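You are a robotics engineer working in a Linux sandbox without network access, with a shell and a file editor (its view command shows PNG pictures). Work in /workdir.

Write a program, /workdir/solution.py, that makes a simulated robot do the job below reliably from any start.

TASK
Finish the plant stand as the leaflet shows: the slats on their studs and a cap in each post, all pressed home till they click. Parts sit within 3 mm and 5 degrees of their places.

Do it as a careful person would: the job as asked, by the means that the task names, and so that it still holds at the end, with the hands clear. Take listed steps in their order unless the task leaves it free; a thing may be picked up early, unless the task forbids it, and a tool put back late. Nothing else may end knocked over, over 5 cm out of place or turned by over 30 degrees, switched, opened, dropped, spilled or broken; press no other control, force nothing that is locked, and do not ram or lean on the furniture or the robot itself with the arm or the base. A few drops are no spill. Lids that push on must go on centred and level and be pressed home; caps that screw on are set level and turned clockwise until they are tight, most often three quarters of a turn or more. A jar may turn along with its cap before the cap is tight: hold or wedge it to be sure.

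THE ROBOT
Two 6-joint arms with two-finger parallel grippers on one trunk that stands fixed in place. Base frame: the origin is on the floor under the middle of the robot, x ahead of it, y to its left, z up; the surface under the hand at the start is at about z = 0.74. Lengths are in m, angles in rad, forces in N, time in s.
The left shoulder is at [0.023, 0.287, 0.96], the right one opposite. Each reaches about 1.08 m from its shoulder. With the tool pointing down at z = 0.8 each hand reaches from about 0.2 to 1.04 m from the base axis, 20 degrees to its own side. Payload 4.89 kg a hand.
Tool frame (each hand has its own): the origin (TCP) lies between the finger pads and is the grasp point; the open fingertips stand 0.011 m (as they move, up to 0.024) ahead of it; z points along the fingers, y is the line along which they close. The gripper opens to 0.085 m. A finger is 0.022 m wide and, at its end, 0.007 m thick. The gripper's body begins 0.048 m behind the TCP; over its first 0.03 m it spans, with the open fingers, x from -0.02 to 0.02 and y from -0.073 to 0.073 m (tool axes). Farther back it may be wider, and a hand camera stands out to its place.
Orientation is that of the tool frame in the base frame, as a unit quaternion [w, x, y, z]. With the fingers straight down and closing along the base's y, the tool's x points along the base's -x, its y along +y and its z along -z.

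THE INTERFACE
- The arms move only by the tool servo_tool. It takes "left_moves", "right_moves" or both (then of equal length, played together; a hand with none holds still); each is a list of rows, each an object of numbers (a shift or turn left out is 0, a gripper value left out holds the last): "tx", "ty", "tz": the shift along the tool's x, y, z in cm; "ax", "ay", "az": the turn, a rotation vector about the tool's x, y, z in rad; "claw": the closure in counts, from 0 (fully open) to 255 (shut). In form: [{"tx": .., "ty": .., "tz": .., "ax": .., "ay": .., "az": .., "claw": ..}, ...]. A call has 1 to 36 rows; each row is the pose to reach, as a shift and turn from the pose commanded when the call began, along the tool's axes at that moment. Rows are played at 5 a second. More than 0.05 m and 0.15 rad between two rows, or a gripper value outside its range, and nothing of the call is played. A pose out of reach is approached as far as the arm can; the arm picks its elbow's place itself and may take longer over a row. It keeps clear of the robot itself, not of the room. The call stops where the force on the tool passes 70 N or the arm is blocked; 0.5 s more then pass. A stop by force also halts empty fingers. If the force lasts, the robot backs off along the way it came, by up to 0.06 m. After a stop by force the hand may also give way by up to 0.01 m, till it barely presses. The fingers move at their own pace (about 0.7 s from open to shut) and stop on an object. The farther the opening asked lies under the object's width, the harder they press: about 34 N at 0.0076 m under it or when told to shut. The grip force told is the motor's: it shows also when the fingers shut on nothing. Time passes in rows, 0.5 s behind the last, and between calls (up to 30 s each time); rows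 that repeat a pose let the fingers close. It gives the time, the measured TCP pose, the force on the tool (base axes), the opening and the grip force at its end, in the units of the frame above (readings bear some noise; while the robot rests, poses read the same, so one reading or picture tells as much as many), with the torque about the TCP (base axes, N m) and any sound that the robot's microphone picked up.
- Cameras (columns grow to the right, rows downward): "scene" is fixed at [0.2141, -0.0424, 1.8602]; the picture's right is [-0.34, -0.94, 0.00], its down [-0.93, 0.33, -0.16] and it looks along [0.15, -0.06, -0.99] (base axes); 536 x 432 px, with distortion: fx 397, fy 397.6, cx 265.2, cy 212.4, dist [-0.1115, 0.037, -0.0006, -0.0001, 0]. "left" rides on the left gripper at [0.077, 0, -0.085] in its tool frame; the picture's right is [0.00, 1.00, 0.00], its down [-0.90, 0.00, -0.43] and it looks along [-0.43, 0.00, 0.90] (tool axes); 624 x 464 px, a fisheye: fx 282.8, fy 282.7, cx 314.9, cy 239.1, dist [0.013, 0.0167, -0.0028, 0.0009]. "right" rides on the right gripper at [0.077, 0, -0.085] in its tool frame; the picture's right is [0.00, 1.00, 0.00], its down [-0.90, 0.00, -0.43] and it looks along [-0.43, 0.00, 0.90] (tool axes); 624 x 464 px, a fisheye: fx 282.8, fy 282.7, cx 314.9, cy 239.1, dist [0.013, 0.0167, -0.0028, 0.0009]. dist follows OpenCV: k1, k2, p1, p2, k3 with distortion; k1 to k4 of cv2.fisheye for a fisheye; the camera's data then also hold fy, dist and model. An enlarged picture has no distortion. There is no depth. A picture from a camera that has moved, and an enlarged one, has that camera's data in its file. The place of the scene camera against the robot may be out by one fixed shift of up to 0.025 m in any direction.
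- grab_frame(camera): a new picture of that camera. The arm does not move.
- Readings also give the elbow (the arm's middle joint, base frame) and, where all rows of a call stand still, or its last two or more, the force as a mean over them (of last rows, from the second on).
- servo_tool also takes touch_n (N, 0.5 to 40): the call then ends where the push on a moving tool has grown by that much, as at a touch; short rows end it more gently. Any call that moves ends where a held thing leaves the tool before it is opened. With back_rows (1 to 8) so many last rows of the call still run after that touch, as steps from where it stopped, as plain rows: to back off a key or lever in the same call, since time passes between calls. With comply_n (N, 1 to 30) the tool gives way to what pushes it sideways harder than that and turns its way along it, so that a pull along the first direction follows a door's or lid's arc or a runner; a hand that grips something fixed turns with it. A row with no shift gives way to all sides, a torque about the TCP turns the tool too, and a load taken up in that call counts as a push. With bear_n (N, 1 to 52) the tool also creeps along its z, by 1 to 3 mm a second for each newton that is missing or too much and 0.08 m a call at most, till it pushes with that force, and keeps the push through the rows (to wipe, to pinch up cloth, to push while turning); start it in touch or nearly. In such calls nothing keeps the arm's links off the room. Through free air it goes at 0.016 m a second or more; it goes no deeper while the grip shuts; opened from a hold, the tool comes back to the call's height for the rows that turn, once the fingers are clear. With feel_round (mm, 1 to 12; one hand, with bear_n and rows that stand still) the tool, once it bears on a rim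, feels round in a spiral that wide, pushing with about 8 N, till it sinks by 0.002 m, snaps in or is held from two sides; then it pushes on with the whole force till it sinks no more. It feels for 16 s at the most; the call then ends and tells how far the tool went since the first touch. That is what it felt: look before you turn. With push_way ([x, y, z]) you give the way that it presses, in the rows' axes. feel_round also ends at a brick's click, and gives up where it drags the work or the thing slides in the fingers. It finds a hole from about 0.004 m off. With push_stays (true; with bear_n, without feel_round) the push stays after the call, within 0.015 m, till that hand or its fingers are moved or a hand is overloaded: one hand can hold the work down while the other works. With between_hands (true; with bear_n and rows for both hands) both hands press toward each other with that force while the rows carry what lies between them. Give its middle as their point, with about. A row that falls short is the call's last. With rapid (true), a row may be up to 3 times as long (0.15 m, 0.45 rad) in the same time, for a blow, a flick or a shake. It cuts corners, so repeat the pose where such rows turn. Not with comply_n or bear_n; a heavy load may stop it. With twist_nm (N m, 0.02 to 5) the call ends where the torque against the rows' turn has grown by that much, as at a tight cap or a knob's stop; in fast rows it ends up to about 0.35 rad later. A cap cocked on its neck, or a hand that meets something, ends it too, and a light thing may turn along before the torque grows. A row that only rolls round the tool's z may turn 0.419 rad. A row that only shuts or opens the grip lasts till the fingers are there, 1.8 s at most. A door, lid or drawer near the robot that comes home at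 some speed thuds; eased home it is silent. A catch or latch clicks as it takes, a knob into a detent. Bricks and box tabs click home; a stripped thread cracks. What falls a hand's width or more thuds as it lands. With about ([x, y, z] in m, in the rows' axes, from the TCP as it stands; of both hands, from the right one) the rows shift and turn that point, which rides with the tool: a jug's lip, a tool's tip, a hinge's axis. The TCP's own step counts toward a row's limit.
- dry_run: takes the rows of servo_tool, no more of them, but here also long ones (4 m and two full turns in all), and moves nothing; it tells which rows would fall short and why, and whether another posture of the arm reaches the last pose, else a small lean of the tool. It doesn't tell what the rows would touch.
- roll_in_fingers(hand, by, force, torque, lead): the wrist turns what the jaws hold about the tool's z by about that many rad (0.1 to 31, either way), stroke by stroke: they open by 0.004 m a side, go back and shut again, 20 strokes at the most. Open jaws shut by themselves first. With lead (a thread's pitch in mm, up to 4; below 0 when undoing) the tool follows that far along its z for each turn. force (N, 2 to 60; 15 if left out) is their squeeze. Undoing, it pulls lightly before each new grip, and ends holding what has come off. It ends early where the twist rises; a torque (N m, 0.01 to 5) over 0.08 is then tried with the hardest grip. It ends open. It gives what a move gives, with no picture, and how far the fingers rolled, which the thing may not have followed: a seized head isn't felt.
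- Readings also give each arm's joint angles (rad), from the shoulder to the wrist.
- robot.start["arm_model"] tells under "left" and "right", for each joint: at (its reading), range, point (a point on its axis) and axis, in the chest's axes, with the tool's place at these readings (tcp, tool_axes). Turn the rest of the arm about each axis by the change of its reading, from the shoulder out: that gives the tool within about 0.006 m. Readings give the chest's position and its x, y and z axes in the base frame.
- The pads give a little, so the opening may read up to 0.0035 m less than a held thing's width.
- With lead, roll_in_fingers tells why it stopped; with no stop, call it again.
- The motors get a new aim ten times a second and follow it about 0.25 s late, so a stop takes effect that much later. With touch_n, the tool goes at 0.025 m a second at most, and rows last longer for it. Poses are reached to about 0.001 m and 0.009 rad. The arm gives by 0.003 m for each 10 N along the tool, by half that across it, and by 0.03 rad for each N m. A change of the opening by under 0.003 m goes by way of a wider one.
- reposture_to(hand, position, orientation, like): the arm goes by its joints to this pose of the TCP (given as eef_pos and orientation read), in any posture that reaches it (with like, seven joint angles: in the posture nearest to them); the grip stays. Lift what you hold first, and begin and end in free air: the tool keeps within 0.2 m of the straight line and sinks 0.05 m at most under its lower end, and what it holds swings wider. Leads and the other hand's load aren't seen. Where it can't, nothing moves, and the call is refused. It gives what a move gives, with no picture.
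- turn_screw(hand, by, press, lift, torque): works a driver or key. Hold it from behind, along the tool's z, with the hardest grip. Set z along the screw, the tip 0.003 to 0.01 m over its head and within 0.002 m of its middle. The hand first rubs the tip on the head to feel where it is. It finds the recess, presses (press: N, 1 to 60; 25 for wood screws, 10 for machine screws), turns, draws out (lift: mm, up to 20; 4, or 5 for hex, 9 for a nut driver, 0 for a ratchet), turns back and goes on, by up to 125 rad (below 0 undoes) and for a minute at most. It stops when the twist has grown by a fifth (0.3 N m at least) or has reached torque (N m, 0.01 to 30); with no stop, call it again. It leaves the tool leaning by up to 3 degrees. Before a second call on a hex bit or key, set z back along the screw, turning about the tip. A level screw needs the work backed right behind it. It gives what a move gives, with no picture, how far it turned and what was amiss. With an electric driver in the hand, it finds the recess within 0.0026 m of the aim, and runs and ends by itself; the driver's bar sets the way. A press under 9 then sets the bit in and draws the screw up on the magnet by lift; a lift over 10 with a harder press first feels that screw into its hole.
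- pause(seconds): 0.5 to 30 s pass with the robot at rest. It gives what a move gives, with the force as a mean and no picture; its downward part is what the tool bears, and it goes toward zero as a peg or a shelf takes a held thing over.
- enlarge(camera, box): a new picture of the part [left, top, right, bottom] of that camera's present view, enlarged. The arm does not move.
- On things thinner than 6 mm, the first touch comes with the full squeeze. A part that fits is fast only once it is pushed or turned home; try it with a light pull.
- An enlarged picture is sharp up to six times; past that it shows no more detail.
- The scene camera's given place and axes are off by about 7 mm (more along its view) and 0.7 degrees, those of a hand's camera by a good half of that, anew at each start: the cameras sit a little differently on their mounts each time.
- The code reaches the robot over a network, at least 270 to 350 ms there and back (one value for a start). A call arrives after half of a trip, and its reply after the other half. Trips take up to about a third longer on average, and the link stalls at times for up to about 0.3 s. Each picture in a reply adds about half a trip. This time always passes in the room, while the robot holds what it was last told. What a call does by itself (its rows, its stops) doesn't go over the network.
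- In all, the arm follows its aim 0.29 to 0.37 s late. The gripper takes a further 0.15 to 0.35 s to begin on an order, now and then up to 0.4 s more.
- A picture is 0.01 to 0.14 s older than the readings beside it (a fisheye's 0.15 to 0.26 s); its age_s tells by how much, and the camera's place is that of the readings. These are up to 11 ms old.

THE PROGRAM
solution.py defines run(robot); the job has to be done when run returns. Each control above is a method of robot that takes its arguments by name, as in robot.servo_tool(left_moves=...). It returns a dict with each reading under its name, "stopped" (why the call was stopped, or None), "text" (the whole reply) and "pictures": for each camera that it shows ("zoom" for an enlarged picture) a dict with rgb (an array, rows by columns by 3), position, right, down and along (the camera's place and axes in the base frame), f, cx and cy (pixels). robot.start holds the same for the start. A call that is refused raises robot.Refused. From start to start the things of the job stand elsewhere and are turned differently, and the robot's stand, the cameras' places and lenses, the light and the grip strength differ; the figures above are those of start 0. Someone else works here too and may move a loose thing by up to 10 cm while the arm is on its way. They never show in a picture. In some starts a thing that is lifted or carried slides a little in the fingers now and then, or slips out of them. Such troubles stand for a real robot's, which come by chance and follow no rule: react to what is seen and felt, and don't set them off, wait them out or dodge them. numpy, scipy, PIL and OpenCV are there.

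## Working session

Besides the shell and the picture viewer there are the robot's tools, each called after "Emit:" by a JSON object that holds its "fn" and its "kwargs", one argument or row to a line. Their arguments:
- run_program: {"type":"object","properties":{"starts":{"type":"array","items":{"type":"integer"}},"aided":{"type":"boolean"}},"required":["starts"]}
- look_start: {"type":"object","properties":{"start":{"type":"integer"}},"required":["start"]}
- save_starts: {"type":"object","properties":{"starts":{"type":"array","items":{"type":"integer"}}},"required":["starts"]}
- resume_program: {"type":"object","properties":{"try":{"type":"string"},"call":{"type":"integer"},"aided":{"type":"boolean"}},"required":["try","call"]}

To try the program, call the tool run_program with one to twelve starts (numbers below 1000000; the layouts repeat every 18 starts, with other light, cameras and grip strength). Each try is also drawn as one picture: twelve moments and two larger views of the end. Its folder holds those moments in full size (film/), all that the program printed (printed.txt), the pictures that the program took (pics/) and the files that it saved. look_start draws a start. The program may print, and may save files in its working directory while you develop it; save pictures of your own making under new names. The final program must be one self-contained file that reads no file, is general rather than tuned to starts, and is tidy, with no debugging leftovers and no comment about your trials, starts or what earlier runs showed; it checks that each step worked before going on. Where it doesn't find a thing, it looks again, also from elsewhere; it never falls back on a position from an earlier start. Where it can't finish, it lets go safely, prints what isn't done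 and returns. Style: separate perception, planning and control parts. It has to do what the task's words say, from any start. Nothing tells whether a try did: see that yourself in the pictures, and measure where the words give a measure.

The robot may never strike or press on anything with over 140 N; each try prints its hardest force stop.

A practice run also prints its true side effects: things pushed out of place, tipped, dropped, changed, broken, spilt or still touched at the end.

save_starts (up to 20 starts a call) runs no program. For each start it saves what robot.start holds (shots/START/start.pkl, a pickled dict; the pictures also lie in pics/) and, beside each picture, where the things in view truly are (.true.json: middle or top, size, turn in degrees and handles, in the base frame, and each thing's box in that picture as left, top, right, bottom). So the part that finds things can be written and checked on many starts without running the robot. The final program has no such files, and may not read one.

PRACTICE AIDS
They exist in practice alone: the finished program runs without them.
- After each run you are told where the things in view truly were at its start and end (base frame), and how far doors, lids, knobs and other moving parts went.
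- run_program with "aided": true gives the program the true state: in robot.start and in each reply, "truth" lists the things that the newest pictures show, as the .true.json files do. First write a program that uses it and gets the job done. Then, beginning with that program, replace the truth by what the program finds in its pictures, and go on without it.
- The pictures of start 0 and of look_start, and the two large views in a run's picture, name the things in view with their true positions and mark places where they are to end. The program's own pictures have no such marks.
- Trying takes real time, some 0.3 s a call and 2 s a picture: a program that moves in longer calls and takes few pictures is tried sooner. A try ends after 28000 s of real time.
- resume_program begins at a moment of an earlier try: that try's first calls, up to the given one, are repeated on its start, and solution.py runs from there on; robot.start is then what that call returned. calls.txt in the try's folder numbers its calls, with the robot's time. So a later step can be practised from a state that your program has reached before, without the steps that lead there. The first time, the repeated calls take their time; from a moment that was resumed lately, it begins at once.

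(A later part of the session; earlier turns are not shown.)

```bash
cd /workdir; sed -n 351,681p src/p2.py
```

```text
            steps.append(unit(np.linspace(before, after, 5)[1:-1]))
        steps = np.concatenate(steps)
        own = np.concatenate(own) + radius * steps
        free = ~kind.shape[np.arange(len(kind.shape)) != index].crossed_by(eye, own + 0.0002 * steps, beyond=9)
        points.append(own[free])
        normals.append(steps[free])
    return transform(pose, np.concatenate(points)), np.concatenate(normals) @ pose[:3, :3].T


def rings(pose, origin):
    """Points and outward normals of the two black rings on a slat's top, seen from the origin."""
    angles = np.tile(np.linspace(0, 2 * math.pi, 24, endpoint=False), 2)
    spokes = np.stack([np.cos(angles), np.sin(angles), 0 * angles], 1)
    points = transform(pose, RING_RADIUS * spokes + np.repeat([X, -X], 24, axis=0) * HALF_SPAN + SLAT.top * Z)
    spokes = spokes @ pose[:3, :3].T
    facing = unit(origin - points) @ pose[:3, 2] > 0.25
    return points[facing], across(origin, points, np.cross(pose[:3, 2], spokes), spokes)[facing]


def visible_edges(kind, pose, view, around, span):
    """For each contour of the part that the view should show: (is it a ring, points, normals, offsets, found)."""
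    contours = [(False, around.blocking(view.origin), *outline(kind, pose, view.origin))]
    if kind is SLAT:
        points, normals = rings(pose, view.origin)
        contours.append((True, around.screens, points, -normals))
    for is_ring, screens, points, normals in contours:
        clear = view.contains(view.project(points), border=4) & ~(view.blind + screens).crossed_by(view.origin, points)
        if clear.sum() >= 3:
            points, normals = points[clear], normals[clear]
            yield is_ring, points, normals, *find_edges(view, points, normals, kind.tint, span)


@dataclass
class Fit:
    pose: np.ndarray
    agreement: float = 0.0     # share of the expected edges that are where the pose puts them
    ring_agreement: float = 0.0
    edges: int = 0
    stray: float = 1.0         # how far off those edges are on average, as a share of what is tolerated

    @property
    def merit(self):
        return self.agreement * (1 - 0.5 * self.stray) + 0.2 * self.ring_agreement


def best_fit(fits):
    return max(fits, key=lambda fit: fit.merit, default=Fit(np.eye(4)))


def fit_part(kind, pose, views, spread, around=Surroundings(), spans=(0.005, 0.003, 0.002, 0.0012, 0.0012), axes=None):
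    """Refine a part's pose on its edges in the views.

    `spread` is how far the pose may be off: three shifts and three turns along `axes` (the part's own by default).
    """
    start = pose
    axes = pose[:3, :3] if axes is None else axes
    for span in spans:
        matches = [match[1:] for view in views for match in visible_edges(kind, pose, view, around, span)]
        if not matches:
            return Fit(pose)
        points, normals, offsets, found = (np.concatenate(field) for field in zip(*matches))
        rows = np.hstack([normals @ axes, np.cross(points - pose[:3, 3], normals) @ axes])[found]
        drift = np.concatenate([(pose - start)[:3, 3] @ axes, rotation_vector(pose[:3, :3] @ start[:3, :3].T) @ axes])
        prior, step = (0.0005 / np.asarray(spread)) ** 2, np.zeros(6)
        for tolerance in (span, span / 2, span / 4, span / 4):
            weights = 1 / (1 + ((offsets[found] - rows @ step) / tolerance) ** 2) ** 2
            step = np.linalg.solve((rows.T * weights) @ rows + np.diag(prior),
                                   (rows.T * weights) @ offsets[found] - prior * drift)
        pose = make_pose(turn(axes @ step[3:])[:3, :3] @ pose[:3, :3], pose[:3, 3] + axes @ step[:3])
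    return judge_part(kind, pose, views, around)


def judge_part(kind, pose, views, around=Surroundings(), tolerance=0.0006):
    strays, on_ring = [], []
    for view in views:
        pixel = np.linalg.norm(view.origin - pose[:3, 3]) / view.focal[0]
        for is_ring, _, _, offsets, found in visible_edges(kind, pose, view, around, 2 * tolerance + pixel):
            strays.extend(np.where(found, np.abs(offsets) / (tolerance + pixel / 2), 1))
            on_ring += [is_ring] * len(found)
    strays, on_ring = np.array(strays), np.array(on_ring, bool)
    hits = strays < 1
    return Fit(pose, hits.sum() / max(len(hits), 2 * FEWEST_EDGES), hits[on_ring].sum() / max(on_ring.sum(), 8),
               len(hits), strays[hits].sum() / max(hits.sum(), 1))


def contrast_template(shape, rim):
    """Scores 1 where a colour fills the shape and stays off a rim that many cells wide."""
    around = cv2.dilate(shape, cv2.getStructuringElement(cv2.MORPH_ELLIPSE, (2 * rim + 1,) * 2)) - shape
    return shape / shape.sum(), around / around.sum()


def spot_slats(sheet, wood, seen, threshold=0.45):
    """Slats in a mosaic, best first, as (score, level pose)."""
    yaws = np.radians(np.arange(0, 180, 3))
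    evidence = np.where(seen > 0, wood, 0.35).astype(np.float32)
    shapes = [footprint(SLAT.shape.at(turn(Z, yaw)), 0.125, sheet.cell) for yaw in yaws]
    scores, found = np.empty((len(yaws), *evidence.shape), np.float32), []
    for score, (inside, around) in zip(scores, (contrast_template(shape, 4) for shape in shapes)):
        score[:] = correlate(evidence, inside - 0.35 * around)
    while len(found) < 9:
        index, row, column = np.unravel_index(scores.argmax(), scores.shape)
        if scores[index, row, column] < threshold:
            break
        pose = make_pose(sheet.pose[:3, :3], sheet.point(column, row)) @ turn(Z, yaws[index])
        found.append((float(scores[index, row, column]), pose))
        taken = sheet.shadow(pose[:3, 3] + 100 * Z, SLAT.shape.at(pose))
        for score, shape in zip(scores, shapes):
            score[correlate(taken, shape / shape.sum()) > 0.2] = 0
    return found


def spot_caps(sheet, black, seen, threshold=0.4):
    """Black lumps of a cap's size in a mosaic, best first, as (score, pose without a turn)."""
    reach = np.hypot(*np.mgrid[-15:16, -15:16]) * sheet.cell
    inside, beside = (mask.astype(np.float32) / mask.sum() for mask in (reach < 0.011, abs(reach - 0.025) < 0.004))
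    scores = correlate(np.where(seen > 0, black, 0.2).astype(np.float32), inside - 0.9 * beside)
    found = []
    while len(found) < 12:
        score, column, row = peak(scores)
        if score < threshold:
            break
        found.append((score, shift(*sheet.point(column, row))))
        cv2.circle(scores, (column, row), round(0.022 / sheet.cell), 0, -1)
    return found


@functools.cache
def cap_rotations(askew):
    """The rotations in which a cap rests on a level support (upright, upside down, on its side), or all of them."""
    if not askew:
        return [turn(Z, math.radians(yaw)) @ turn(Y, roll)
                for roll, whole in ((0, 90), (math.pi, 90), (CAP_LYING, 360)) for yaw in range(0, whole, 10)]
    return [turn(Z, 2.4 * index) @ turn(Y, math.acos(height)) @ turn(Z, spin)
            for index, height in enumerate(np.linspace(-0.99, 0.99, 70)) for spin in np.radians((0, 22, 45, 68))]


def search_cap(views, near, supports, around, rotations, stray=0.015):
    """Poses of a cap within `stray` of a point, best first, by its silhouette in the views."""
    cell, guesses = 0.001, []
    for support in supports:
        middle = shift(near[0], near[1], support + 0.013)
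        sheet, stencil = Sheet(middle, stray + 0.036, stray + 0.036, cell), Sheet(middle, 0.036, 0.036, cell)
        layers = [sheet.lay(view, ["black"], around) for view in views]
        for rotation in rotations:
            pose = resting(CAP, rotation, *(near + 0.0065 * rotation[:3, 2])[:2], support)
            scores = 0
            for view, (black, seen) in zip(views, layers):
                inside, beside = contrast_template(stencil.shadow(view.origin, CAP.shape.grown(-0.0004).at(pose)), 3)
                scores = scores + cv2.matchTemplate((black + 0.4 * (1 - seen)).astype(np.float32),
                                                    inside - 0.5 * beside, cv2.TM_CCORR) / len(views)
            away = np.hypot(*(np.indices(scores.shape) - len(scores) // 2)) * cell
            score, column, row = peak(scores - 2 * np.maximum(away - 0.008, 0).astype(np.float32))
            guesses.append((score, shift(*(np.array([column, row]) - len(scores) // 2) * cell) @ pose))
    return sorted(guesses, key=lambda guess: -guess[0])


def fit_cap(pose, views, around, askew):
    spread = [0.004, 0.004, 0.004, 0.3, 0.3, 0.3] if askew else [0.004, 0.004, 0.0002, 0.002, 0.002, 0.2]
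    return fit_part(CAP, pose, views, spread, around, (0.003, 0.002, 0.002, 0.0012, 0.0012), axes=np.eye(3))


def measure_cap(views, near, supports, around, askew=False):
    """The best fit of a cap near a point, with its lowest point at one of the supports' heights."""
    guesses = search_cap(views, near, supports, around, cap_rotations(askew))
    tried = []
    for score, pose in guesses:
        if score < max(0.3, guesses[0][0] - 0.15) or len(tried) == (16 if askew else 8):
            break
        if all(turn_between(pose, alike) > 0.45 for other in tried for alike in CAP.alike(other)):
            tried.append(pose)
    return best_fit([fit_cap(pose, views, around, askew) for pose in tried])


def measure_slat(views, near, around):
    """The best fit of a slat that lies about like `near`, on whichever face."""
    def fitted(pose):
        return fit_part(SLAT, pose, views, [0.01, 0.01, 0.01, 0.2, 0.05, 0.05], around,
                        (0.008, 0.005, 0.003, 0.002, 0.0012, 0.0012))

    fits = []
    for roll in np.radians((0, 25, -25, 90, 55, -55)):
        fit = fitted(near @ turn(X, roll))
        if fit.ring_agreement < 0.3:
            fit = best_fit([fit, fitted(fit.pose @ turn(X, math.pi))])
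        fits.append(fit)
        if fit.agreement > 0.85 and fit.ring_agreement > 0.7:
            break
    return best_fit(fits)


def closest_views(views, point, screens=Boxes()):
    """The four views that show a point best."""
    def grain(view):
        hidden = (view.blind + screens).crossed_by(view.origin, point[None])[0]
        return (1 + 3 * hidden) * np.linalg.norm(view.origin - point) / view.focal[0]

    return sorted((view for view in views if view.contains(view.project(point), border=8)), key=grain)[:4]


def laid_flat(pose, supports):
    """The pose nearest to this one in which a slat lies on a face on one of the supports."""
    up = max((way * pose[:3, index] for index in (1, 2) for way in (1, -1)), key=lambda axis: axis[2])
    rotation = turn(unit(np.cross(up, Z)), angle_between(up, Z)) @ make_pose(pose[:3, :3])
    return min((resting(SLAT, rotation, *pose[:2, 3], support) for support in supports),
               key=lambda flat: distance(flat, pose))


def measure_part(scene, part, views):
    """The fit of a loose part that is about where it is thought to be: lying level, unless it clearly does not."""
    around, point = scene.surroundings(part.kind, without=part), part.boxes().centres.mean(0)
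    views = closest_views(views, point, around.screens)
    if not views:
        return Fit(part.pose)
    if part.kind is SLAT:
        askew = measure_slat(views, part.pose, around)
        level = best_fit(fit_part(SLAT, laid_flat(pose, scene.supports()), views, [0.004, 0.004, 3e-4, 1e-3, 1e-3, 0.1],
                                  around, (0.002, 0.0012, 0.0012), axes=np.eye(3)) for pose in (part.pose, askew.pose))
        return level if level.agreement > 0.8 * askew.agreement else askew
    level, askew = measure_cap(views, point, scene.supports(), around), fit_cap(part.pose, views, around, askew=True)
    return level if level.agreement > 0.65 * askew.agreement else askew


def admit(scene, part):
    """Add a newly seen part to the scene, unless something else takes up its place."""
    fixed = scene.leaflet.asking(0) + WALL.at(scene.board) + TRUNK
    if part.boxes().gap_to(scene.loose() + scene.assembly() + fixed) > -0.006:
        scene.add(part)


def update_parts(scene, views, centre, half_x, half_y):
    """In a region of the bench: measure the known parts anew, forget those that are gone and add new ones."""
    sheet = Sheet(make_pose(scene.board[:3, :3], (*centre[:2], scene.board[2, 3] + 0.006)), half_x, half_y, 0.002)
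    for part in sorted(scene.parts, key=lambda part: distance(part.pose, sheet.pose)):
        if (np.abs(transform(inverse(sheet.pose), part.pose[:3, 3])[:2]) < (half_x, half_y)).all():
            fit = measure_part(scene, part, views)
            if fit.agreement > PLAUSIBLE:
                scene.parts.remove(part)
                part.pose, part.agreement = fit.pose, fit.agreement
                scene.add(part)
            elif judge_part(part.kind, part.pose, views, scene.surroundings(part.kind, part)).edges >= FEWEST_EDGES:
                scene.parts.remove(part)
    for kind, spot in (SLAT, spot_slats), (CAP, spot_caps):
        around = scene.surroundings(kind)
        around.screens = around.screens.grown(0.004)
        for score, pose in spot(sheet, *sheet.mosaic(views, [kind.colour], around)):
            part = Part(kind, resting(kind, make_pose(pose[:3, :3]), *pose[:2, 3], scene.board[2, 3]))
            if part.boxes().gap_to(scene.loose()) > -0.016:
                fit = measure_part(scene, part, views)
                if fit.agreement > PLAUSIBLE:
                    admit(scene, Part(kind, fit.pose, fit.agreement))
                elif score > 0.7:
                    admit(scene, part)


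def has_dropped_in(scene, seat, views):
    """Whether the views show a part in a seat that is thought to be empty."""
    pose = shift(z=0.002) @ scene.stand @ seat.place
    fit = fit_part(seat.kind, pose, closest_views(views, pose[:3, 3]), [0.0005, 0.0005, 0.002, 0.02, 0.02, 0.005],
                   scene.surroundings(seat.kind), (0.003, 0.002, 0.0012, 0.0012))
    return fit.agreement > PLAUSIBLE and distance(fit.pose, pose) < 0.005


def carve(scene, kind, views, centre, half=0.22, cell=0.004):
    """For a block of space over the bench: how well the views agree on the kind's colour in each cell.

    Also gives the matrix that takes a cell's indices to its place.
    """
    around = scene.surroundings(kind)
    around.screens = around.screens.grown(0.002)
    floor = make_pose(scene.board[:3, :3], (*centre[:2], min(scene.supports())))
    sheets = [Sheet(floor @ shift(z=cell * level), half, half, cell) for level in range(round(0.2 / cell))]
    layers = (sheet.mosaic(views, [kind.colour], around) for sheet in sheets)
    evidence = np.array([(colour - 0.5) * count / (count + 2) for colour, count in layers]).T
    places = make_pose(floor[:3, :3] * cell, sheets[0].point(0, 0))
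    return ndimage.gaussian_filter(evidence, 0.007 / cell, mode="constant", cval=-0.2), places


def trace_slat(evidence, places):
    """The pose, but for its roll, of the line of a slat's length that runs through the best cells."""
    reach = round(SLAT.shape.halves[0, 0] / np.linalg.norm(places[:3, 0]))
    strong = np.argwhere(evidence >= min(0.4 * evidence.max(), evidence.max()))
    first, second = strong[np.random.default_rng(0).integers(len(strong), size=(2, 6000))]
    ways = unit(second - first + 0.001 * X)
    lines = first[:, None] + ways[:, None] * np.arange(-2 * reach, 2 * reach + 1)[:, None]
    values = ndimage.map_coordinates(evidence, lines.transpose(2, 0, 1), order=1, cval=-0.2)
    scores = ndimage.uniform_filter1d(values, 2 * reach + 1, axis=1, mode="constant", cval=-0.2)
    line, step = np.unravel_index(scores.argmax(), scores.shape)
    along = unit(places[:3, :3] @ ways[line])
    side = unit(np.cross(Z + 0.001 * Y, along))
    return make_pose(np.array([along, side, np.cross(along, side)]).T, transform(places, lines[line, step]))


def find_fallen(scene, kind, views, centre):
    """Look near a point for a part that may lean on something or lie on the stand, and add it to the scene."""
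    evidence, places = carve(scene, kind, views, centre)
    cells, around = transform(places, np.moveaxis(np.indices(evidence.shape), 0, -1)), scene.surroundings(kind)
    for _ in range(3):
        if evidence.max() < 0.02:
            return
        if kind is SLAT:
            guess = trace_slat(evidence, places)
            fit = best_fit([measure_slat(closest_views(views, guess[:3, 3]), guess @ shift(x=slide), around)
                            for slide in (0, 0.014, -0.014)])
        else:
            guess = shift(*cells.reshape(-1, 3)[evidence.argmax()])
            fit = measure_cap(closest_views(views, guess[:3, 3]), guess[:3, 3],
                              guess[2, 3] - np.array([0.009, 0.014, 0.019]), around, askew=True)
        if fit.agreement > PLAUSIBLE:
            return admit(scene, Part(kind, fit.pose, fit.agreement))
        evidence[(np.abs(transform(inverse(guess), cells)) < kind.shape.halves[0] + 0.01).all(-1)] = -0.2


def measure_held(kind, expected, tool, view, width):
    """The fit of a part in the fingers: about where it is expected, unless it has clearly slid or turned."""
    view, hand = copy.copy(view), blind_spots(width, 0.0004).at(tool)
    view.blind, around = Boxes(), Surroundings(hand if kind is SLAT else Boxes(), hand)

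    def fitted(slide, pitch, freedom):
        start = tool @ turn(Y, pitch) @ inverse(tool) @ shift(*slide) @ expected
        spread = [0.004, 0.0007, 0.0007 * freedom, 0.005, 0.008 * (freedom if kind is SLAT else 1), 0.01]
        return fit_part(kind, start, [view], spread, around, (0.003, 0.002, 0.0012, 0.0008, 0.0008), tool[:3, :3])

    slides = np.array([(0, 0), (5, 0), (-5, 0), (0, 7), (0, -7), (10, 0), (-10, 0), (-6, 7), (6, -7)]) / 1000
    kept, moved = fitted((0, 0, 0), 0, 1), best_fit(fitted(tool[:3, [0, 2]] @ slide, 0, 8) for slide in slides)
    if kind is SLAT and moved.merit < 0.88:
        starts = itertools.product(np.arange(-13, 14) * 0.008, (0, 0.1, -0.1, 0.2, -0.2, 0.32, -0.32))
        moved = max(moved, *(fitted(slide * expected[:3, 0], pitch, 8) for slide, pitch in starts),
                    key=lambda fit: fit.merit * math.sqrt(fit.edges))
    change = difference(tool, moved.pose @ inverse(expected) @ tool)
    lead_needed = 0.02 if abs(change[2]) > 0.0025 or abs(change[4]) > 0.03 else 0.1
    return moved if moved.merit > kept.merit + lead_needed else kept
```

```bash
cd /workdir; cat src/p3.py
```

```text
# =====================================================================================================
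# Planning
# =====================================================================================================

FINGERS_DOWN = turn(Y, math.pi)
SIGHT_LINE = unit(np.array([-0.24, 0.0, 1.0]))
APPROACH = 0.05
LIFT = 0.03
ENTRY_GAP = 0.004
RELEASE = 0.0044
CRUISING_HEIGHTS = (0, 0.86, 0.9, 0.95, 1.0, 1.07)
TIPPING = math.radians(42)
STEEPEST_LEAN = 1.3
RUN_UP = 0.008


def backed(pose, by):
    return pose @ shift(z=-by)


def lean(pose):
    return angle_between(pose[:3, 2], -Z)


def approach_to(pose):
    """The pose from which the tool goes straight ahead to this one."""
    return backed(pose, APPROACH / max(math.cos(lean(pose)), 0.5))


def fingertips_at(point, attitude):
    """The tool pose at which the lowest spot of the shut fingertips is at the point."""
    lowest = np.clip(-attitude[2, :2] / 0.1, -1, 1) * (PAD_HALF_WIDTH, 0.007)
    return shift(*point) @ attitude @ shift(-lowest[0], -lowest[1], -fingertip(0))


@functools.cache
def attitudes():
    """Tool orientations to choose from: every yaw, upright or leaning to any side."""
    leans = [np.eye(4)] + [turn((math.cos(way), math.sin(way), 0), amount)
                           for amount in (0.22, 0.45, 0.7) for way in np.radians(np.arange(0, 360, 45))]
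    return [leaning @ turn(Z, yaw) @ FINGERS_DOWN for leaning in leans for yaw in np.radians(np.arange(0, 360, 30))]


# ----- The arm


def rods(*links):
    """Boxes around links, each given as (start, end, radius)."""
    starts, ends, radii = (np.array(field) for field in zip(*links))
    along = unit(ends - starts)
    side = unit(np.cross(along, Z + 0.001 * X))
    halves = np.stack([np.linalg.norm(ends - starts, axis=1) / 2, 0.9 * radii, 0.9 * radii], 1)
    return Boxes((starts + ends) / 2, halves, np.stack([along, side, np.cross(along, side)], 2), margins=0.005)


@dataclass
class Posture:
    roll: float       # the last joint's angle
    strain: float     # 0 at ease, 1 at the limit for plans; what lies beyond is kept for corrections
    joints: tuple     # shoulder, elbow, first wrist joint, wrist centre
    axes: tuple       # toward the upper arm's side, along the middle wrist joint, along the tool

    def links(self):
        """Base, shoulder, upper arm, elbow, forearm and the three links of the wrist."""
        (shoulder, elbow, bend, wrist), (side, middle, tool) = self.joints, self.axes
        return rods((shoulder - 0.16 * Z, shoulder + 0.07 * Z, 0.068), (shoulder, shoulder + 0.2 * side, 0.06),
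                    (shoulder + 0.138 * side, elbow + 0.138 * side, 0.05),
                    (elbow - 0.05 * side, elbow + 0.2 * side, 0.06), (elbow, bend, 0.042),
                    (bend - 0.05 * side, bend + 0.134 * side, 0.04), (wrist - 0.16 * middle, wrist, 0.04),
                    (wrist - 0.06 * tool, wrist + 0.1 * tool, 0.04))


class Arm:
    """An arm's kinematics in its elbow-up posture, with the lengths taken from the robot's own model."""

    def __init__(self, model, chest):
        points, axes = transform(chest, model["point"]), np.array(model["axis"]) @ chest[:3, :3].T
        wrist = points[5] + axes[5] * ((points[6] - points[5]) @ axes[5])
        self.shoulder, self.offset = points[0], (wrist - points[0]) @ axes[1]
        self.upper, self.fore, self.drop = (np.linalg.norm(np.cross(end - start, axes[1])) for start, end in
                                            ((points[1], points[3]), (points[3], points[4]), (points[4], wrist)))
        self.tool = np.linalg.norm(transform(chest, model["tcp"]) - wrist)
        self.parking = self.pose_at(np.array([0.5, math.copysign(0.48, self.shoulder[1]), 1.2]), -Z, 0.0)

    def _wrist(self, position, axis):
        """The wrist centre, the normal of the arm's plane and the axis of the middle wrist joint."""
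        wrist = position - self.tool * axis
        x, y, _ = wrist - self.shoulder
        heading = math.atan2(y, x) - math.asin(self.offset / max(math.hypot(x, y), abs(self.offset)))
        cos, sin = math.cos(heading), math.sin(heading)
        middle = np.array([-axis[2] * cos, -axis[2] * sin, axis[0] * cos + axis[1] * sin])
        return wrist, np.array([-sin, cos, 0.0]), middle / math.sqrt(middle @ middle)

    def pose_at(self, position, axis, roll):
        middle = self._wrist(position, axis)[2]
        return make_pose(np.array([-middle, np.cross(middle, axis), axis]).T, position) @ turn(Z, roll)

    def roll(self, pose):
        middle = self._wrist(pose[:3, 3], pose[:3, 2])[2]
        return math.atan2(middle @ pose[:3, 1], -middle @ pose[:3, 0])

    def posture(self, pose):
        """How the arm stands with the tool at this pose; None where it cannot."""
        wrist, normal, middle = self._wrist(pose[:3, 3], pose[:3, 2])
        ahead, roll = np.array([normal[1], -normal[0], 0.0]), self.roll(pose)
        bend = wrist - self.drop * middle - self.offset * normal
        out, up = (bend - self.shoulder) @ ahead, bend[2] - self.shoulder[2]
        fold = math.acos(max(-1, min(1, (out ** 2 + up ** 2 - self.upper ** 2 - self.fore ** 2)
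                                     / (2 * self.upper * self.fore))))
        if not 0.2 < fold < 2.75 or abs(roll) > 3.0 or out < 0.03:
            return None
        rise = math.atan2(up, out) + math.atan2(self.fore * math.sin(fold), self.upper + self.fore * math.cos(fold))
        elbow = self.shoulder + self.upper * (math.cos(rise) * ahead + math.sin(rise) * Z)
        strain = max(0.0, (0.95 - fold) / 0.5, (fold - 2.2) / 0.4, (abs(roll) - 2.0) / 0.85, (0.2 - out) / 0.12)
        return Posture(roll, strain, (self.shoulder, elbow, bend, wrist),
                       (math.copysign(1, self.offset) * normal, middle, pose[:3, 2]))

    def crossing(self, pose):
        """A cost for reaching over toward the other arm."""
        return max(0.0, 0.2 - pose[1, 3] / self.shoulder[1] * 0.6)

    def shape(self, pose):
        posture = self.posture(pose)
        return hand_shape(FULL_OPENING).at(pose) + (posture.links() if posture else Boxes())


# ----- Grasps


@dataclass(eq=False)
class Grasp:
    tool: np.ndarray     # the tool's pose in the part's axes
    width: float
    off_centre: float
    cost: float


@functools.cache
def grasps_of(kind):
    """Every way to hold the part between two opposite faces, cheaper the more of the pads bears on them."""
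    if kind is SLAT:
        holds, slides = [(1, SLAT.shape), (2, SLAT.shape)], (0, 0.03, -0.03, 0.06, -0.06, 0.08, -0.08, 0.1, -0.1)
    else:
        end_to_end = Boxes.spanning([(-0.01, 0.01, -0.01, 0.01, -CAP.top - CAP.engagement, CAP.top)])
        holds, slides = [(0, CAP.shape[:1]), (1, CAP.shape[:1]), (2, end_to_end)], np.arange(-1, 2) * 0.006
    pad = np.mgrid[-0.0105:0.011:0.001, 0:1, -0.0195:0:0.001].reshape(3, -1).T
    grasps = []
    for (index, held), way, angle in itertools.product(holds, (1, -1), np.radians(np.arange(0, 360, 6))):
        closing, first, width = way * np.eye(3)[index], np.eye(3)[index - 2], 2 * held.halves[0, index]
        attitude = make_pose(np.array([first, closing, np.cross(first, closing)]).T, held.centres[0]) @ turn(Y, angle)
        if kind is SLAT and abs(attitude[0, 2]) > 0.6:
            continue
        for slide, depth in itertools.product(slides, np.array([4.5, 3, 1.5, 0, -2, -3.5, -5, -7, -9]) / 1000):
            tips = (shift(x=slide) @ attitude if kind is SLAT else attitude @ shift(x=slide)) @ shift(z=depth)
            square_millimetres = (np.abs(transform(tips, pad) - held.centres) <= held.halves).all(1).sum()
            if square_millimetres >= 40:
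                cost = max(0.0, 1 - square_millimetres / 195) + 15 * (abs(slide) + 0.0045 - depth)
                grasps.append(Grasp(backed(tips, fingertip(width)), width, abs(slide), cost))
    return grasps


@dataclass(eq=False)
class Transfer:
    """One hand's way to take a part to a goal, which is its seat or else a free place on the board."""
    side: str
    part: Part
    grasp: Grasp
    opening: float
    way_out: np.ndarray     # the shift that takes the part clear of where it lay
    goal: np.ndarray
    seat: Seat | None
    cost: float


@dataclass(eq=False)
class Shove:
    """One hand's way to push a hemmed-in part into the open, with the tool going from `start` by `travel`."""
    side: str
    start: np.ndarray
    travel: np.ndarray
    cost: float


def entry_and_overhead(kind, goal, grip, stand):
    """The tool poses just before the part enters its seat, and from where the camera sees both apart."""
    entry = shift(z=kind.engagement + ENTRY_GAP) @ goal
    short = stand[2, 3] + POST_TOPS[:, 2].max() + 0.015 - kind.shape.at(entry).corners()[..., 2].min()
    return entry @ grip, backed(entry @ grip, max(0.045, short / math.cos(lean(entry @ grip))))


class Planner:
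    """Plans for one arm among given obstacles."""

    def __init__(self, side, arm, scene, obstacles):
        self.side, self.arm, self.scene, self.obstacles = side, arm, scene, obstacles
        self._openings = {}

    def gap(self, pose, gear, strain=math.inf):
        """The least room around the arm and the `gear` on its tool; -1 where the arm cannot go."""
        posture = self.arm.posture(pose)
        if posture is None or posture.strain > strain:
            return -1.0
        hand, links = gear.at(pose), posture.links()
        gap = (hand + links[3:]).gap_to(self.obstacles)
        own = min(hand.gap_to(links[:5], enough=0.001), links[5:].gap_to(links[:3], enough=0.001))
        return gap if own > (0 if strain <= 1 else -0.004) else min(gap, own)

    def allows(self, poses, gear, room=0.0):
        return all(self.gap(pose, gear, strain=1) >= room for pose in poses)

    # ----- Routes

    def _leg(self, start, goal):
        """Poses along a straight line on which the last joint turns evenly, so that it stays within its range."""
        rolls = [self.arm.roll(start), self.arm.roll(goal)]
        sweep = abs(rolls[1] - rolls[0]) + angle_between(start[:3, 2], goal[:3, 2])
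        count = max(1, math.ceil(distance(start, goal) / 0.03), math.ceil(sweep / 0.12))
        blends = [(share, start + share * (goal - start)) for share in np.arange(1, count) / count]
        return [self.arm.pose_at(blend[:3, 3], unit(blend[:3, 2]), np.interp(share, (0, 1), rolls))
                for share, blend in blends] + [goal, goal]

    def _raised(self, pose, height, inward):
        toward_shoulder = unit((self.arm.shoulder - pose[:3, 3]) * (1, 1, 0))
        return shift(*max(0.0, height - pose[2, 3]) * (Z + inward * toward_shoulder)) @ pose

    def _overhang(self, path):
        """How far, at worst, the tool comes nearer to the bench's edge than suits a load at its height."""
        places = np.array([pose[:3, 3] for pose in path])
        return (0.5 * (places[:, 2] - self.scene.board[2, 3]) - self.scene.inside_bench(places)).max()

    def route(self, start, goal, gear, laden=False, room=0.014):
        """Poses from start to goal that keep `room` free, or near the ends as much as these have; None if none."""
        ends = [(end, self.gap(end, gear)) for end in (start, goal)]
        if ends[1][1] < -0.01:
            return None

        def clear(pose):
            needed = min([room] + [gap - 0.001 + 0.1 * distance(pose, end) for end, gap in ends])
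            return self.gap(pose, gear) >= needed

        hub = self.arm.pose_at(np.array([0.5, self.arm.shoulder[1] / 3, 1.05]), -Z,
                               (self.arm.roll(start) + self.arm.roll(goal)) / 2)

        def paths():
            for through, inward, height in itertools.product(([], [hub]), (0, 0.4, -0.4, 1), CRUISING_HEIGHTS):
                first, last = (self._raised(end, height, inward) for end in (start, goal))
                corners = [start, first, *through, last, goal]
                yield [pose for before, after in itertools.pairwise(corners) if not np.allclose(before, after)
                       for pose in self._leg(before, after)] or [goal]

        least = max(0.0, self._overhang([start, goal])) + 0.005
        ordered = sorted(paths(), key=lambda path: max(least, self._overhang(path))) if laden else paths()
        return next((path for path in ordered if all(map(clear, path[::4])) and all(map(clear, path))), None)

    # ----- Places to look and to press from

    def viewpoints(self, target, reach, gear, now, earlier=(), vary_roll=False):
        """A few (cost, tool pose) that show the target from about `reach` away and unlike the earlier views."""
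        options = []
        for attitude, stretch in itertools.product(attitudes(), (1.0, 1.3, 1.7)):
            sight = attitude[:3, :3] @ SIGHT_LINE
            pose = shift(*target - stretch * reach * sight - (attitude @ CAMERA_MOUNT)[:3, 3]) @ attitude
            posture = self.arm.posture(pose)
            if posture is None or posture.strain > 1 or pose[2, 3] > 1.2:
                continue
            cost = (abs(angle_between(sight, -Z) - 0.35) + 0.4 * lean(pose) + 2 * (stretch - 1)
                    + 0.3 * posture.strain + 0.08 * abs(posture.roll - self.arm.roll(now)) + self.arm.crossing(pose))
            for view in earlier:
                cost += 2 * math.exp(-(angle_between(sight, unit(target - view.origin)) / 0.4) ** 2)
                cost += vary_roll * math.exp(-angle_between(pose[:3, 1], view.pose[:3, 0]) ** 2)
            options.append((cost, pose))
        around = target + 0.018 * np.array([Z, X, Y, -X, -Y])
        screens, floor = self.scene.assembly(), self.scene.off_bench()
        screens = screens[[screens[index:index + 1].gap_to(Boxes([target], [(0.02,) * 3])) > 0
                           for index in range(len(screens))]]
        free = (option for option in sorted(options, key=lambda option: option[0])
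                if self.allows([option[1]], gear, room=0.025))

        def spoilt(eye):
            return (3 * screens.crossed_by(eye, around) + 1.5 * floor.crossed_by(eye, around, beyond=9)).mean()

        return [(cost + spoilt((pose @ CAMERA_MOUNT)[:3, 3]), pose) for cost, pose in itertools.islice(free, 40)]

    def pressing(self, point, now):
        """The tool pose at which the shut fingertips rest on a point from above; None if there is none."""
        poses = [fingertips_at(point, attitude) for attitude in (make_pose(now[:3, :3]), *attitudes())]
        return next((pose for pose in sorted(poses, key=lambda pose: 3 * lean(pose) + turn_between(pose, now))
                     if self.allows([shift(z=0.004) @ pose, shift(z=0.02) @ pose], hand_shape(0))), None)

    # ----- Shoves

    def shove(self, part, way, length):
        """The easiest way to push the part so far along a level direction; None if there is none."""
        corners, middle = part.boxes().corners().reshape(-1, 3), part.boxes().centres.mean(0)
        behind = middle + way * (((corners - middle) @ way).min() - PAD_HALF_WIDTH - RUN_UP)
        heading, travel = turn(Z, math.atan2(way[1], way[0])), way * (length + RUN_UP)
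        for attitude in attitudes()[::3]:
            start = fingertips_at((*behind[:2], corners[:, 2].min() + 0.004), heading @ attitude)
            descent, end = straight(approach_to(start), start, 0.02, 1), shift(*travel) @ start
            if (self.allows(descent + straight(start, end, 0.01, 1) + [approach_to(end)], hand_shape(0))
                    and all(hand_shape(0).at(pose).gap_to(part.boxes()) > 0.002 for pose in descent)
                    and self.route(self.arm.parking, approach_to(start), hand_shape(0))):
                return Shove(self.side, start, travel, lean(start) + self.arm.crossing(start))
        return None

    # ----- Transfers

    def _opening(self, part, grasp):
        """The widest useful opening with which the hand gets to this grasp; None if it cannot."""
        if (part, grasp) not in self._openings:
            tool, found = part.pose @ grasp.tool, None
            for opening in grasp.width + np.array([0.007, 0.014, 0.022]):
                if not self.allows([tool, *straight(tool, approach_to(tool), 0.026, 1)],
                                   hand_shape(grasp.width, opening)):
                    break
                found = opening
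            self._openings[part, grasp] = found
        return self._openings[part, grasp]

    def way_in(self, kind, goal, grip, width, seated, strain=1):
        """The tool pose from which a held part is lowered onto its goal; None if the hand cannot get it there."""
        tool = shift(z=seated * kind.let_go_at) @ goal @ grip
        above = entry_and_overhead(kind, goal, grip, self.scene.stand) if seated else [shift(z=LIFT) @ tool]
        gear = hand_shape(width, width + (RELEASE if seated else 3 * RELEASE))
        free = all(self.gap(pose, gear, strain) >= 0 for pose in (tool, backed(tool, LIFT), *above))
        return above[-1] if free else None

    def _way_out(self, part, grasp, opening, above):
        """The gripped part's first shift (up, aslant or back) with a route on to `above`; None if there is none."""
        tool, laden = part.pose @ grasp.tool, hand_shape(grasp.width) + part.kind.shape.at(inverse(grasp.tool))
        if not self.route(self.arm.parking, approach_to(tool), hand_shape(opening)):
            return None
        room = min(0.0, self.gap(tool, laden)) - 0.001
        ways_out = [shift(*LIFT * Z + aside * tool[:3, 1] * (1, 1, 0)) for aside in (0, 0.02, -0.02)]
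        return next((way_out for way_out in ways_out + [approach_to(tool) @ inverse(tool)]
                     if all(self.gap(pose, laden) >= room for pose in straight(tool, way_out @ tool, 0.01, 1))
                     and self.route(way_out @ tool, above, laden)), None)

    def grip_cost(self, part):
        """The cost of the easiest grasp that the hand gets to."""
        options = sorted(((grasp.cost + lean(part.pose @ grasp.tool), grasp) for grasp in grasps_of(part.kind)
                          if lean(part.pose @ grasp.tool) < STEEPEST_LEAN), key=lambda option: option[0])
        return next((cost for cost, grasp in options if self._opening(part, grasp)), math.inf)

    def transfer(self, part, goals, seat=None):
        """The cheapest way to take the part to one of the goals, which differ only in yaw; None if there is none."""
        grasps = grasps_of(part.kind)
        tools = np.array([grasp.tool for grasp in grasps])
        taking, giving = (np.arccos(np.clip(-(pose @ tools)[:, 2, 2], -1, 1)) for pose in (part.pose, goals[0]))
        costs = np.array([grasp.cost for grasp in grasps]) + 0.5 * (taking + giving) + taking ** 2 + giving ** 2
        if seat:
            costs += 2 * giving + 1.5 * np.maximum(0, -(goals[0] @ tools)[:, 2, 0])
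            costs += [1.5 * (inverse(grasp.tool)[0, 3] > 0.015) for grasp in grasps]
            costs[[grasp.off_centre > 0.04 for grasp in grasps]] = math.inf
        costs[np.maximum(taking, giving) > (0.65 if seat else STEEPEST_LEAN)] = math.inf
        best = None
        for index in np.argsort(costs):
            if costs[index] >= (best.cost if best else math.inf):
                break
            grasp = grasps[index]
            before = self.arm.posture(part.pose @ grasp.tool)
            for goal in goals if before and before.strain <= 1 else ():
                after = self.arm.posture(goal @ grasp.tool)
                if after is None or after.strain > 1:
                    continue
                cost = (costs[index] + 0.2 * (before.strain + after.strain) + 0.05 * abs(after.roll - before.roll)
                        + self.arm.crossing(part.pose) + self.arm.crossing(goal))
                opening = None if best and cost >= best.cost else self._opening(part, grasp)
                above = self.way_in(part.kind, goal, grasp.tool, grasp.width, bool(seat)) if opening else None
                if above is not None:
                    cost += 2500 * (grasp.width + 0.022 - opening) ** 2
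                    way_out = None if best and cost >= best.cost else self._way_out(part, grasp, opening, above)
                    if way_out is not None:
                        best = Transfer(self.side, part, grasp, opening, way_out, goal, seat, cost)
        return best


def ways_to_lay(kind):
    """As (tilt when it is let go, tilt in which it settles, stops that it may still need on the way to its seat)."""
    level = np.eye(4)
    if kind is SLAT:
        return [(level, level, 0)] + [(turn(X, way * TIPPING), level, 0) for way in (1, -1)]
    return [(level, level, 0)] + [(tilt, tilt, 1) for tilt in CAP.alike(turn(Y, CAP_LYING))]


def free_places(scene, part, tilt, near):
    """Lists of poses, one list a place, in which the part can rest on the board with room around it."""
    others = scene.loose(without=part) + Boxes.spanning([(-0.11, 0.11, -0.185, 0.185, 0, 0.15)]).at(scene.stand)
    places = []
    for x, y in itertools.product(np.arange(-0.14, 0.11, 0.04), np.arange(-0.36, 0.37, 0.04)):
        poses = [resting(part.kind, turn(Z, k * math.pi / 2) @ tilt, x, y, 0) for k in range(4)]
        poses = [scene.board @ pose for pose in poses
                 if (np.abs(part.kind.shape.at(pose).corners()[..., :2]) < BOARD.halves[0, :2] - 0.004).all()]
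        rooms = [part.kind.shape.at(pose).gap_to(others, enough=0.06) for pose in poses]
        if max(rooms, default=0) > 0.015:
            roomy = [pose for pose, room in zip(poses, rooms) if room > max(rooms) - 0.005]
            places.append((distance(roomy[0], near) - 8 * max(rooms), roomy))
    chosen = []
    for _, poses in sorted(places, key=lambda place: place[0]):
        if all(distance(poses[0], other[0]) > 0.1 for other in chosen):
            chosen.append(poses)
    return chosen


def parts_for(scene, seat):
    """The loose parts that fit the seat, first the one that leaves the shortest ways for all the rest."""
    parts, seats = scene.loose_parts(seat.kind), scene.empty_seats(seat.kind)
    ways = np.array([[distance(part.pose, scene.stand @ other.place) for other in seats] for part in parts])
    ways = ways.reshape(len(parts), len(seats))
    meant = [parts[row] for row, column in zip(*linear_sum_assignment(ways ** 2)) if seats[column] is seat]
    return sorted(parts, key=lambda part: (part.failures, part.agreement == 0, part not in meant,
                                           distance(part.pose, scene.stand @ seat.place)))


def plan_transfer(planners, part, seat, stops=2):
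    """Straight to the seat if one grasp serves both ends; else to the first of at most so many stops on the board."""
    def cheapest(goals, seated=None):
        plans = (planner.transfer(part, goals, seated) for planner in planners)
        return min(filter(None, plans), key=lambda plan: plan.cost, default=None)

    scene = planners[0].scene
    home = scene.stand @ seat.place
    plan = cheapest(part.kind.alike(home), seat)
    if plan:
        return plan
    for tilt, settled, further in ways_to_lay(part.kind):
        for goals in free_places(scene, part, tilt, home) if further < stops else ():
            plans = filter(None, (cheapest([goal]) for goal in goals))
            for plan in sorted(plans, key=lambda plan: plan.cost):
                lying = make_pose(plan.goal[:3, :3]) @ inverse(tilt) @ settled
                lying = resting(part.kind, lying, *plan.goal[:2, 3], scene.board[2, 3])
                if plan_transfer(planners, Part(part.kind, lying), seat, further):
                    return plan
    return None


def plan_shove(planners, part):
    """The push after which the part is easiest to grip; None if no push helps."""
    scene, now, count = planners[0].scene, part.boxes().at(shift(z=0.003)), 2 if part.kind is SLAT else 8
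    obstacles, level = scene.obstacles(without=part), unit(part.pose[:3, 0] * (1, 1, 0) + 1e-6 * X)
    room, options = min(0.0, now.gap_to(obstacles)) - 0.001, []
    for k, length in itertools.product(range(count), (0.03, 0.06, 0.09)):
        way = turn(Z, 2 * math.pi * k / count)[:3, :3] @ level
        sweep = Boxes.joined(now.at(shift(*way * done)) for done in np.linspace(0, length, 10))
        if sweep.gap_to(obstacles) >= room and scene.inside_bench(sweep.centres[-1]) > 0.04:
            shoves = list(filter(None, (planner.shove(part, way, length) for planner in planners)))
            moved = Part(part.kind, shift(*way * length) @ part.pose)
            then = min(planner.grip_cost(moved) for planner in planners) if shoves else math.inf
            options += [(then + shove.cost + 3 * length, shove) for shove in shoves if then < math.inf]
    return min(options, key=lambda option: option[0], default=(0, None))[1]
```

```bash
cd /workdir; cat src/p4.py
```

```text
# =====================================================================================================
# Control
# =====================================================================================================

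LONGEST_ROW, WIDEST_ROW = 0.047, 0.14
TOUCH = 5.0


class Setback(Exception):
    """A step has not worked."""


class Link:
    """The calls to the robot, with its latest readings and all that it has heard."""

    def __init__(self, robot):
        self.robot, self.readings, self.sounds = robot, dict(robot.start), []

    def call(self, name, **arguments):
        try:
            reply = getattr(self.robot, name)(**arguments)
        except self.robot.Refused as refusal:
            raise Setback(f"the robot refused a call ({refusal})") from refusal
        self.readings.update(reply)
        self.sounds += [line for line in reply["text"].splitlines() if line.startswith("heard")]
        return reply

    def count(self, word):
        return sum(sound.count(word) for sound in self.sounds)


@dataclass
class Load:
    part: Part
    grip: np.ndarray     # the tool's pose in the part's axes
    width: float

    def boxes(self):
        return self.part.kind.shape.at(inverse(self.grip))


class Hand:
    """One arm with its gripper and camera."""

    def __init__(self, link, side):
        self.link, self.side = link, side
        start = link.robot.start
        self.arm = Arm(start["arm_model"][side], make_pose(np.array(start["chest axes"]).T, start["chest position"]))
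        self.cast, self.mount_error, self.bias = colour_cast(start["pictures"][side]), np.zeros(6), np.zeros(3)
        self.load = None
        self.first_view = self._view(start["pictures"][side])

    @property
    def pose(self):
        """The tool's pose, brought into line with the place that its camera reports."""
        w, *vector = self.link.readings[f"{self.side}_orientation"]
        return make_pose(Rotation.from_quat([*vector, w]).as_matrix(),
                         self.link.readings[f"{self.side}_eef_pos"] + self.bias)

    @property
    def opening(self):
        return self.link.readings[f"{self.side}_width"]

    def holds(self):
        return self.load is not None and -0.005 < self.opening - self.load.width < 0.003

    def gear(self, opening=None):
        """The boxes that ride on the tool, also while the fingers go to a new opening."""
        shape = hand_shape(self.opening, self.opening if opening is None else opening)
        return shape + self.load.boxes() if self.load else shape

    # ----- Moves

    def _play(self, poses, opening=None, **options):
        """Play one row for each pose; gives the reason if the call was stopped."""
        now, rows = self.pose, []
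        for pose in poses:
            values = difference(now, pose) * (100, 100, 100, 1, 1, 1)
            rows.append(dict(zip(("tx", "ty", "tz", "ax", "ay", "az"), values.tolist())))
            if opening is not None:
                rows[-1]["claw"] = round(255 * (1 - opening / FULL_OPENING))
        stopped = self.link.call("servo_tool", **{f"{self.side}_moves": rows}, **options)["stopped"]
        if self.load and not self.holds():
            raise Setback(f"the {self.load.part.kind.name} has left the fingers")
        return stopped

    def follow(self, path, opening=None):
        """Go through the poses, one a row, in calls that each start from the measured pose."""
        while path:
            stretch, path = path[:18], path[18:]
            rows = [row for before, after in itertools.pairwise([self.pose, *stretch, stretch[-1]])
                    for row in straight(before, after, LONGEST_ROW, WIDEST_ROW)]
            stopped = self._play(rows, opening)
            if stopped:
                raise Setback(f"the {self.side} arm was {stopped}")
            if distance(self.pose, stretch[-1]) > 0.03 or turn_between(self.pose, stretch[-1]) > 0.1:
                raise Setback(f"the {self.side} arm fell short of its way")

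    def move(self, goal, step=0.015, opening=None):
        self.follow(straight(self.pose, goal, step, 0.08), opening)

    def settle(self, goal, tolerance):
        """Correct the tool's pose until it reads the goal."""
        for _ in range(4):
            if distance(self.pose, goal) < tolerance and turn_between(self.pose, goal) < 10 * tolerance:
                return
            self.move(goal)
        if distance(self.pose, goal) > 0.003:
            raise Setback(f"the {self.side} arm does not get to its pose")

    def feel(self, goal, force=TOUCH, step=0.003):
        """Go slowly toward the goal until the tool pushes with this force; gives the way that is left."""
        way = goal[:3, 3] - self.pose[:3, 3]
        step = max(step, np.linalg.norm(way) / 34)
        self._play(straight(self.pose, goal, step, 0.02) + [goal], touch_n=force)
        return float((goal[:3, 3] - self.pose[:3, 3]) @ unit(way))

    def set_opening(self, opening):
        for _ in range(2):
            self._play([self.pose] * 2, opening)
            if opening == 0 or abs(self.opening - opening) < 0.002:
                return

    def let_go(self, spare):
        width, self.load = self.opening, None
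        self.set_opening(min(FULL_OPENING, width + spare))

    # ----- Pictures

    def _view(self, picture):
        blind = blind_spots(self.opening) + (self.load.boxes().grown(0.0015) if self.load else Boxes())
        return View(picture, self.mount_error, self.cast, blind.at(self.pose))

    def picture(self, around=None):
        """A new view: the whole picture, or an enlargement that takes in these points."""
        if around is None:
            picture = self.link.call("grab_frame", camera=self.side)["pictures"][self.side]
        else:
            lens, size = self.first_view, np.array(self.first_view.rgb.shape[1::-1])
            pixels = lens.project(transform(lens.pose @ inverse(self.pose @ CAMERA_MOUNT), around))
            pixels = np.clip(pixels[pixels[:, 0] > -999], 0, size)
            half = np.clip(np.ptp(pixels, axis=0).max() / 2 + 8, 45, 200)
            middle = np.clip((pixels.min(0) + pixels.max(0)) / 2, half, size - half)
            box = [int(value) for value in (*middle - half, *middle + half)]
            picture = self.link.call("enlarge", camera=self.side, box=box)["pictures"]["zoom"]
        self.bias = self.bias + 0.5 * (View(picture).reported @ inverse(CAMERA_MOUNT) - self.pose)[:3, 3]
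        return self._view(picture)
```

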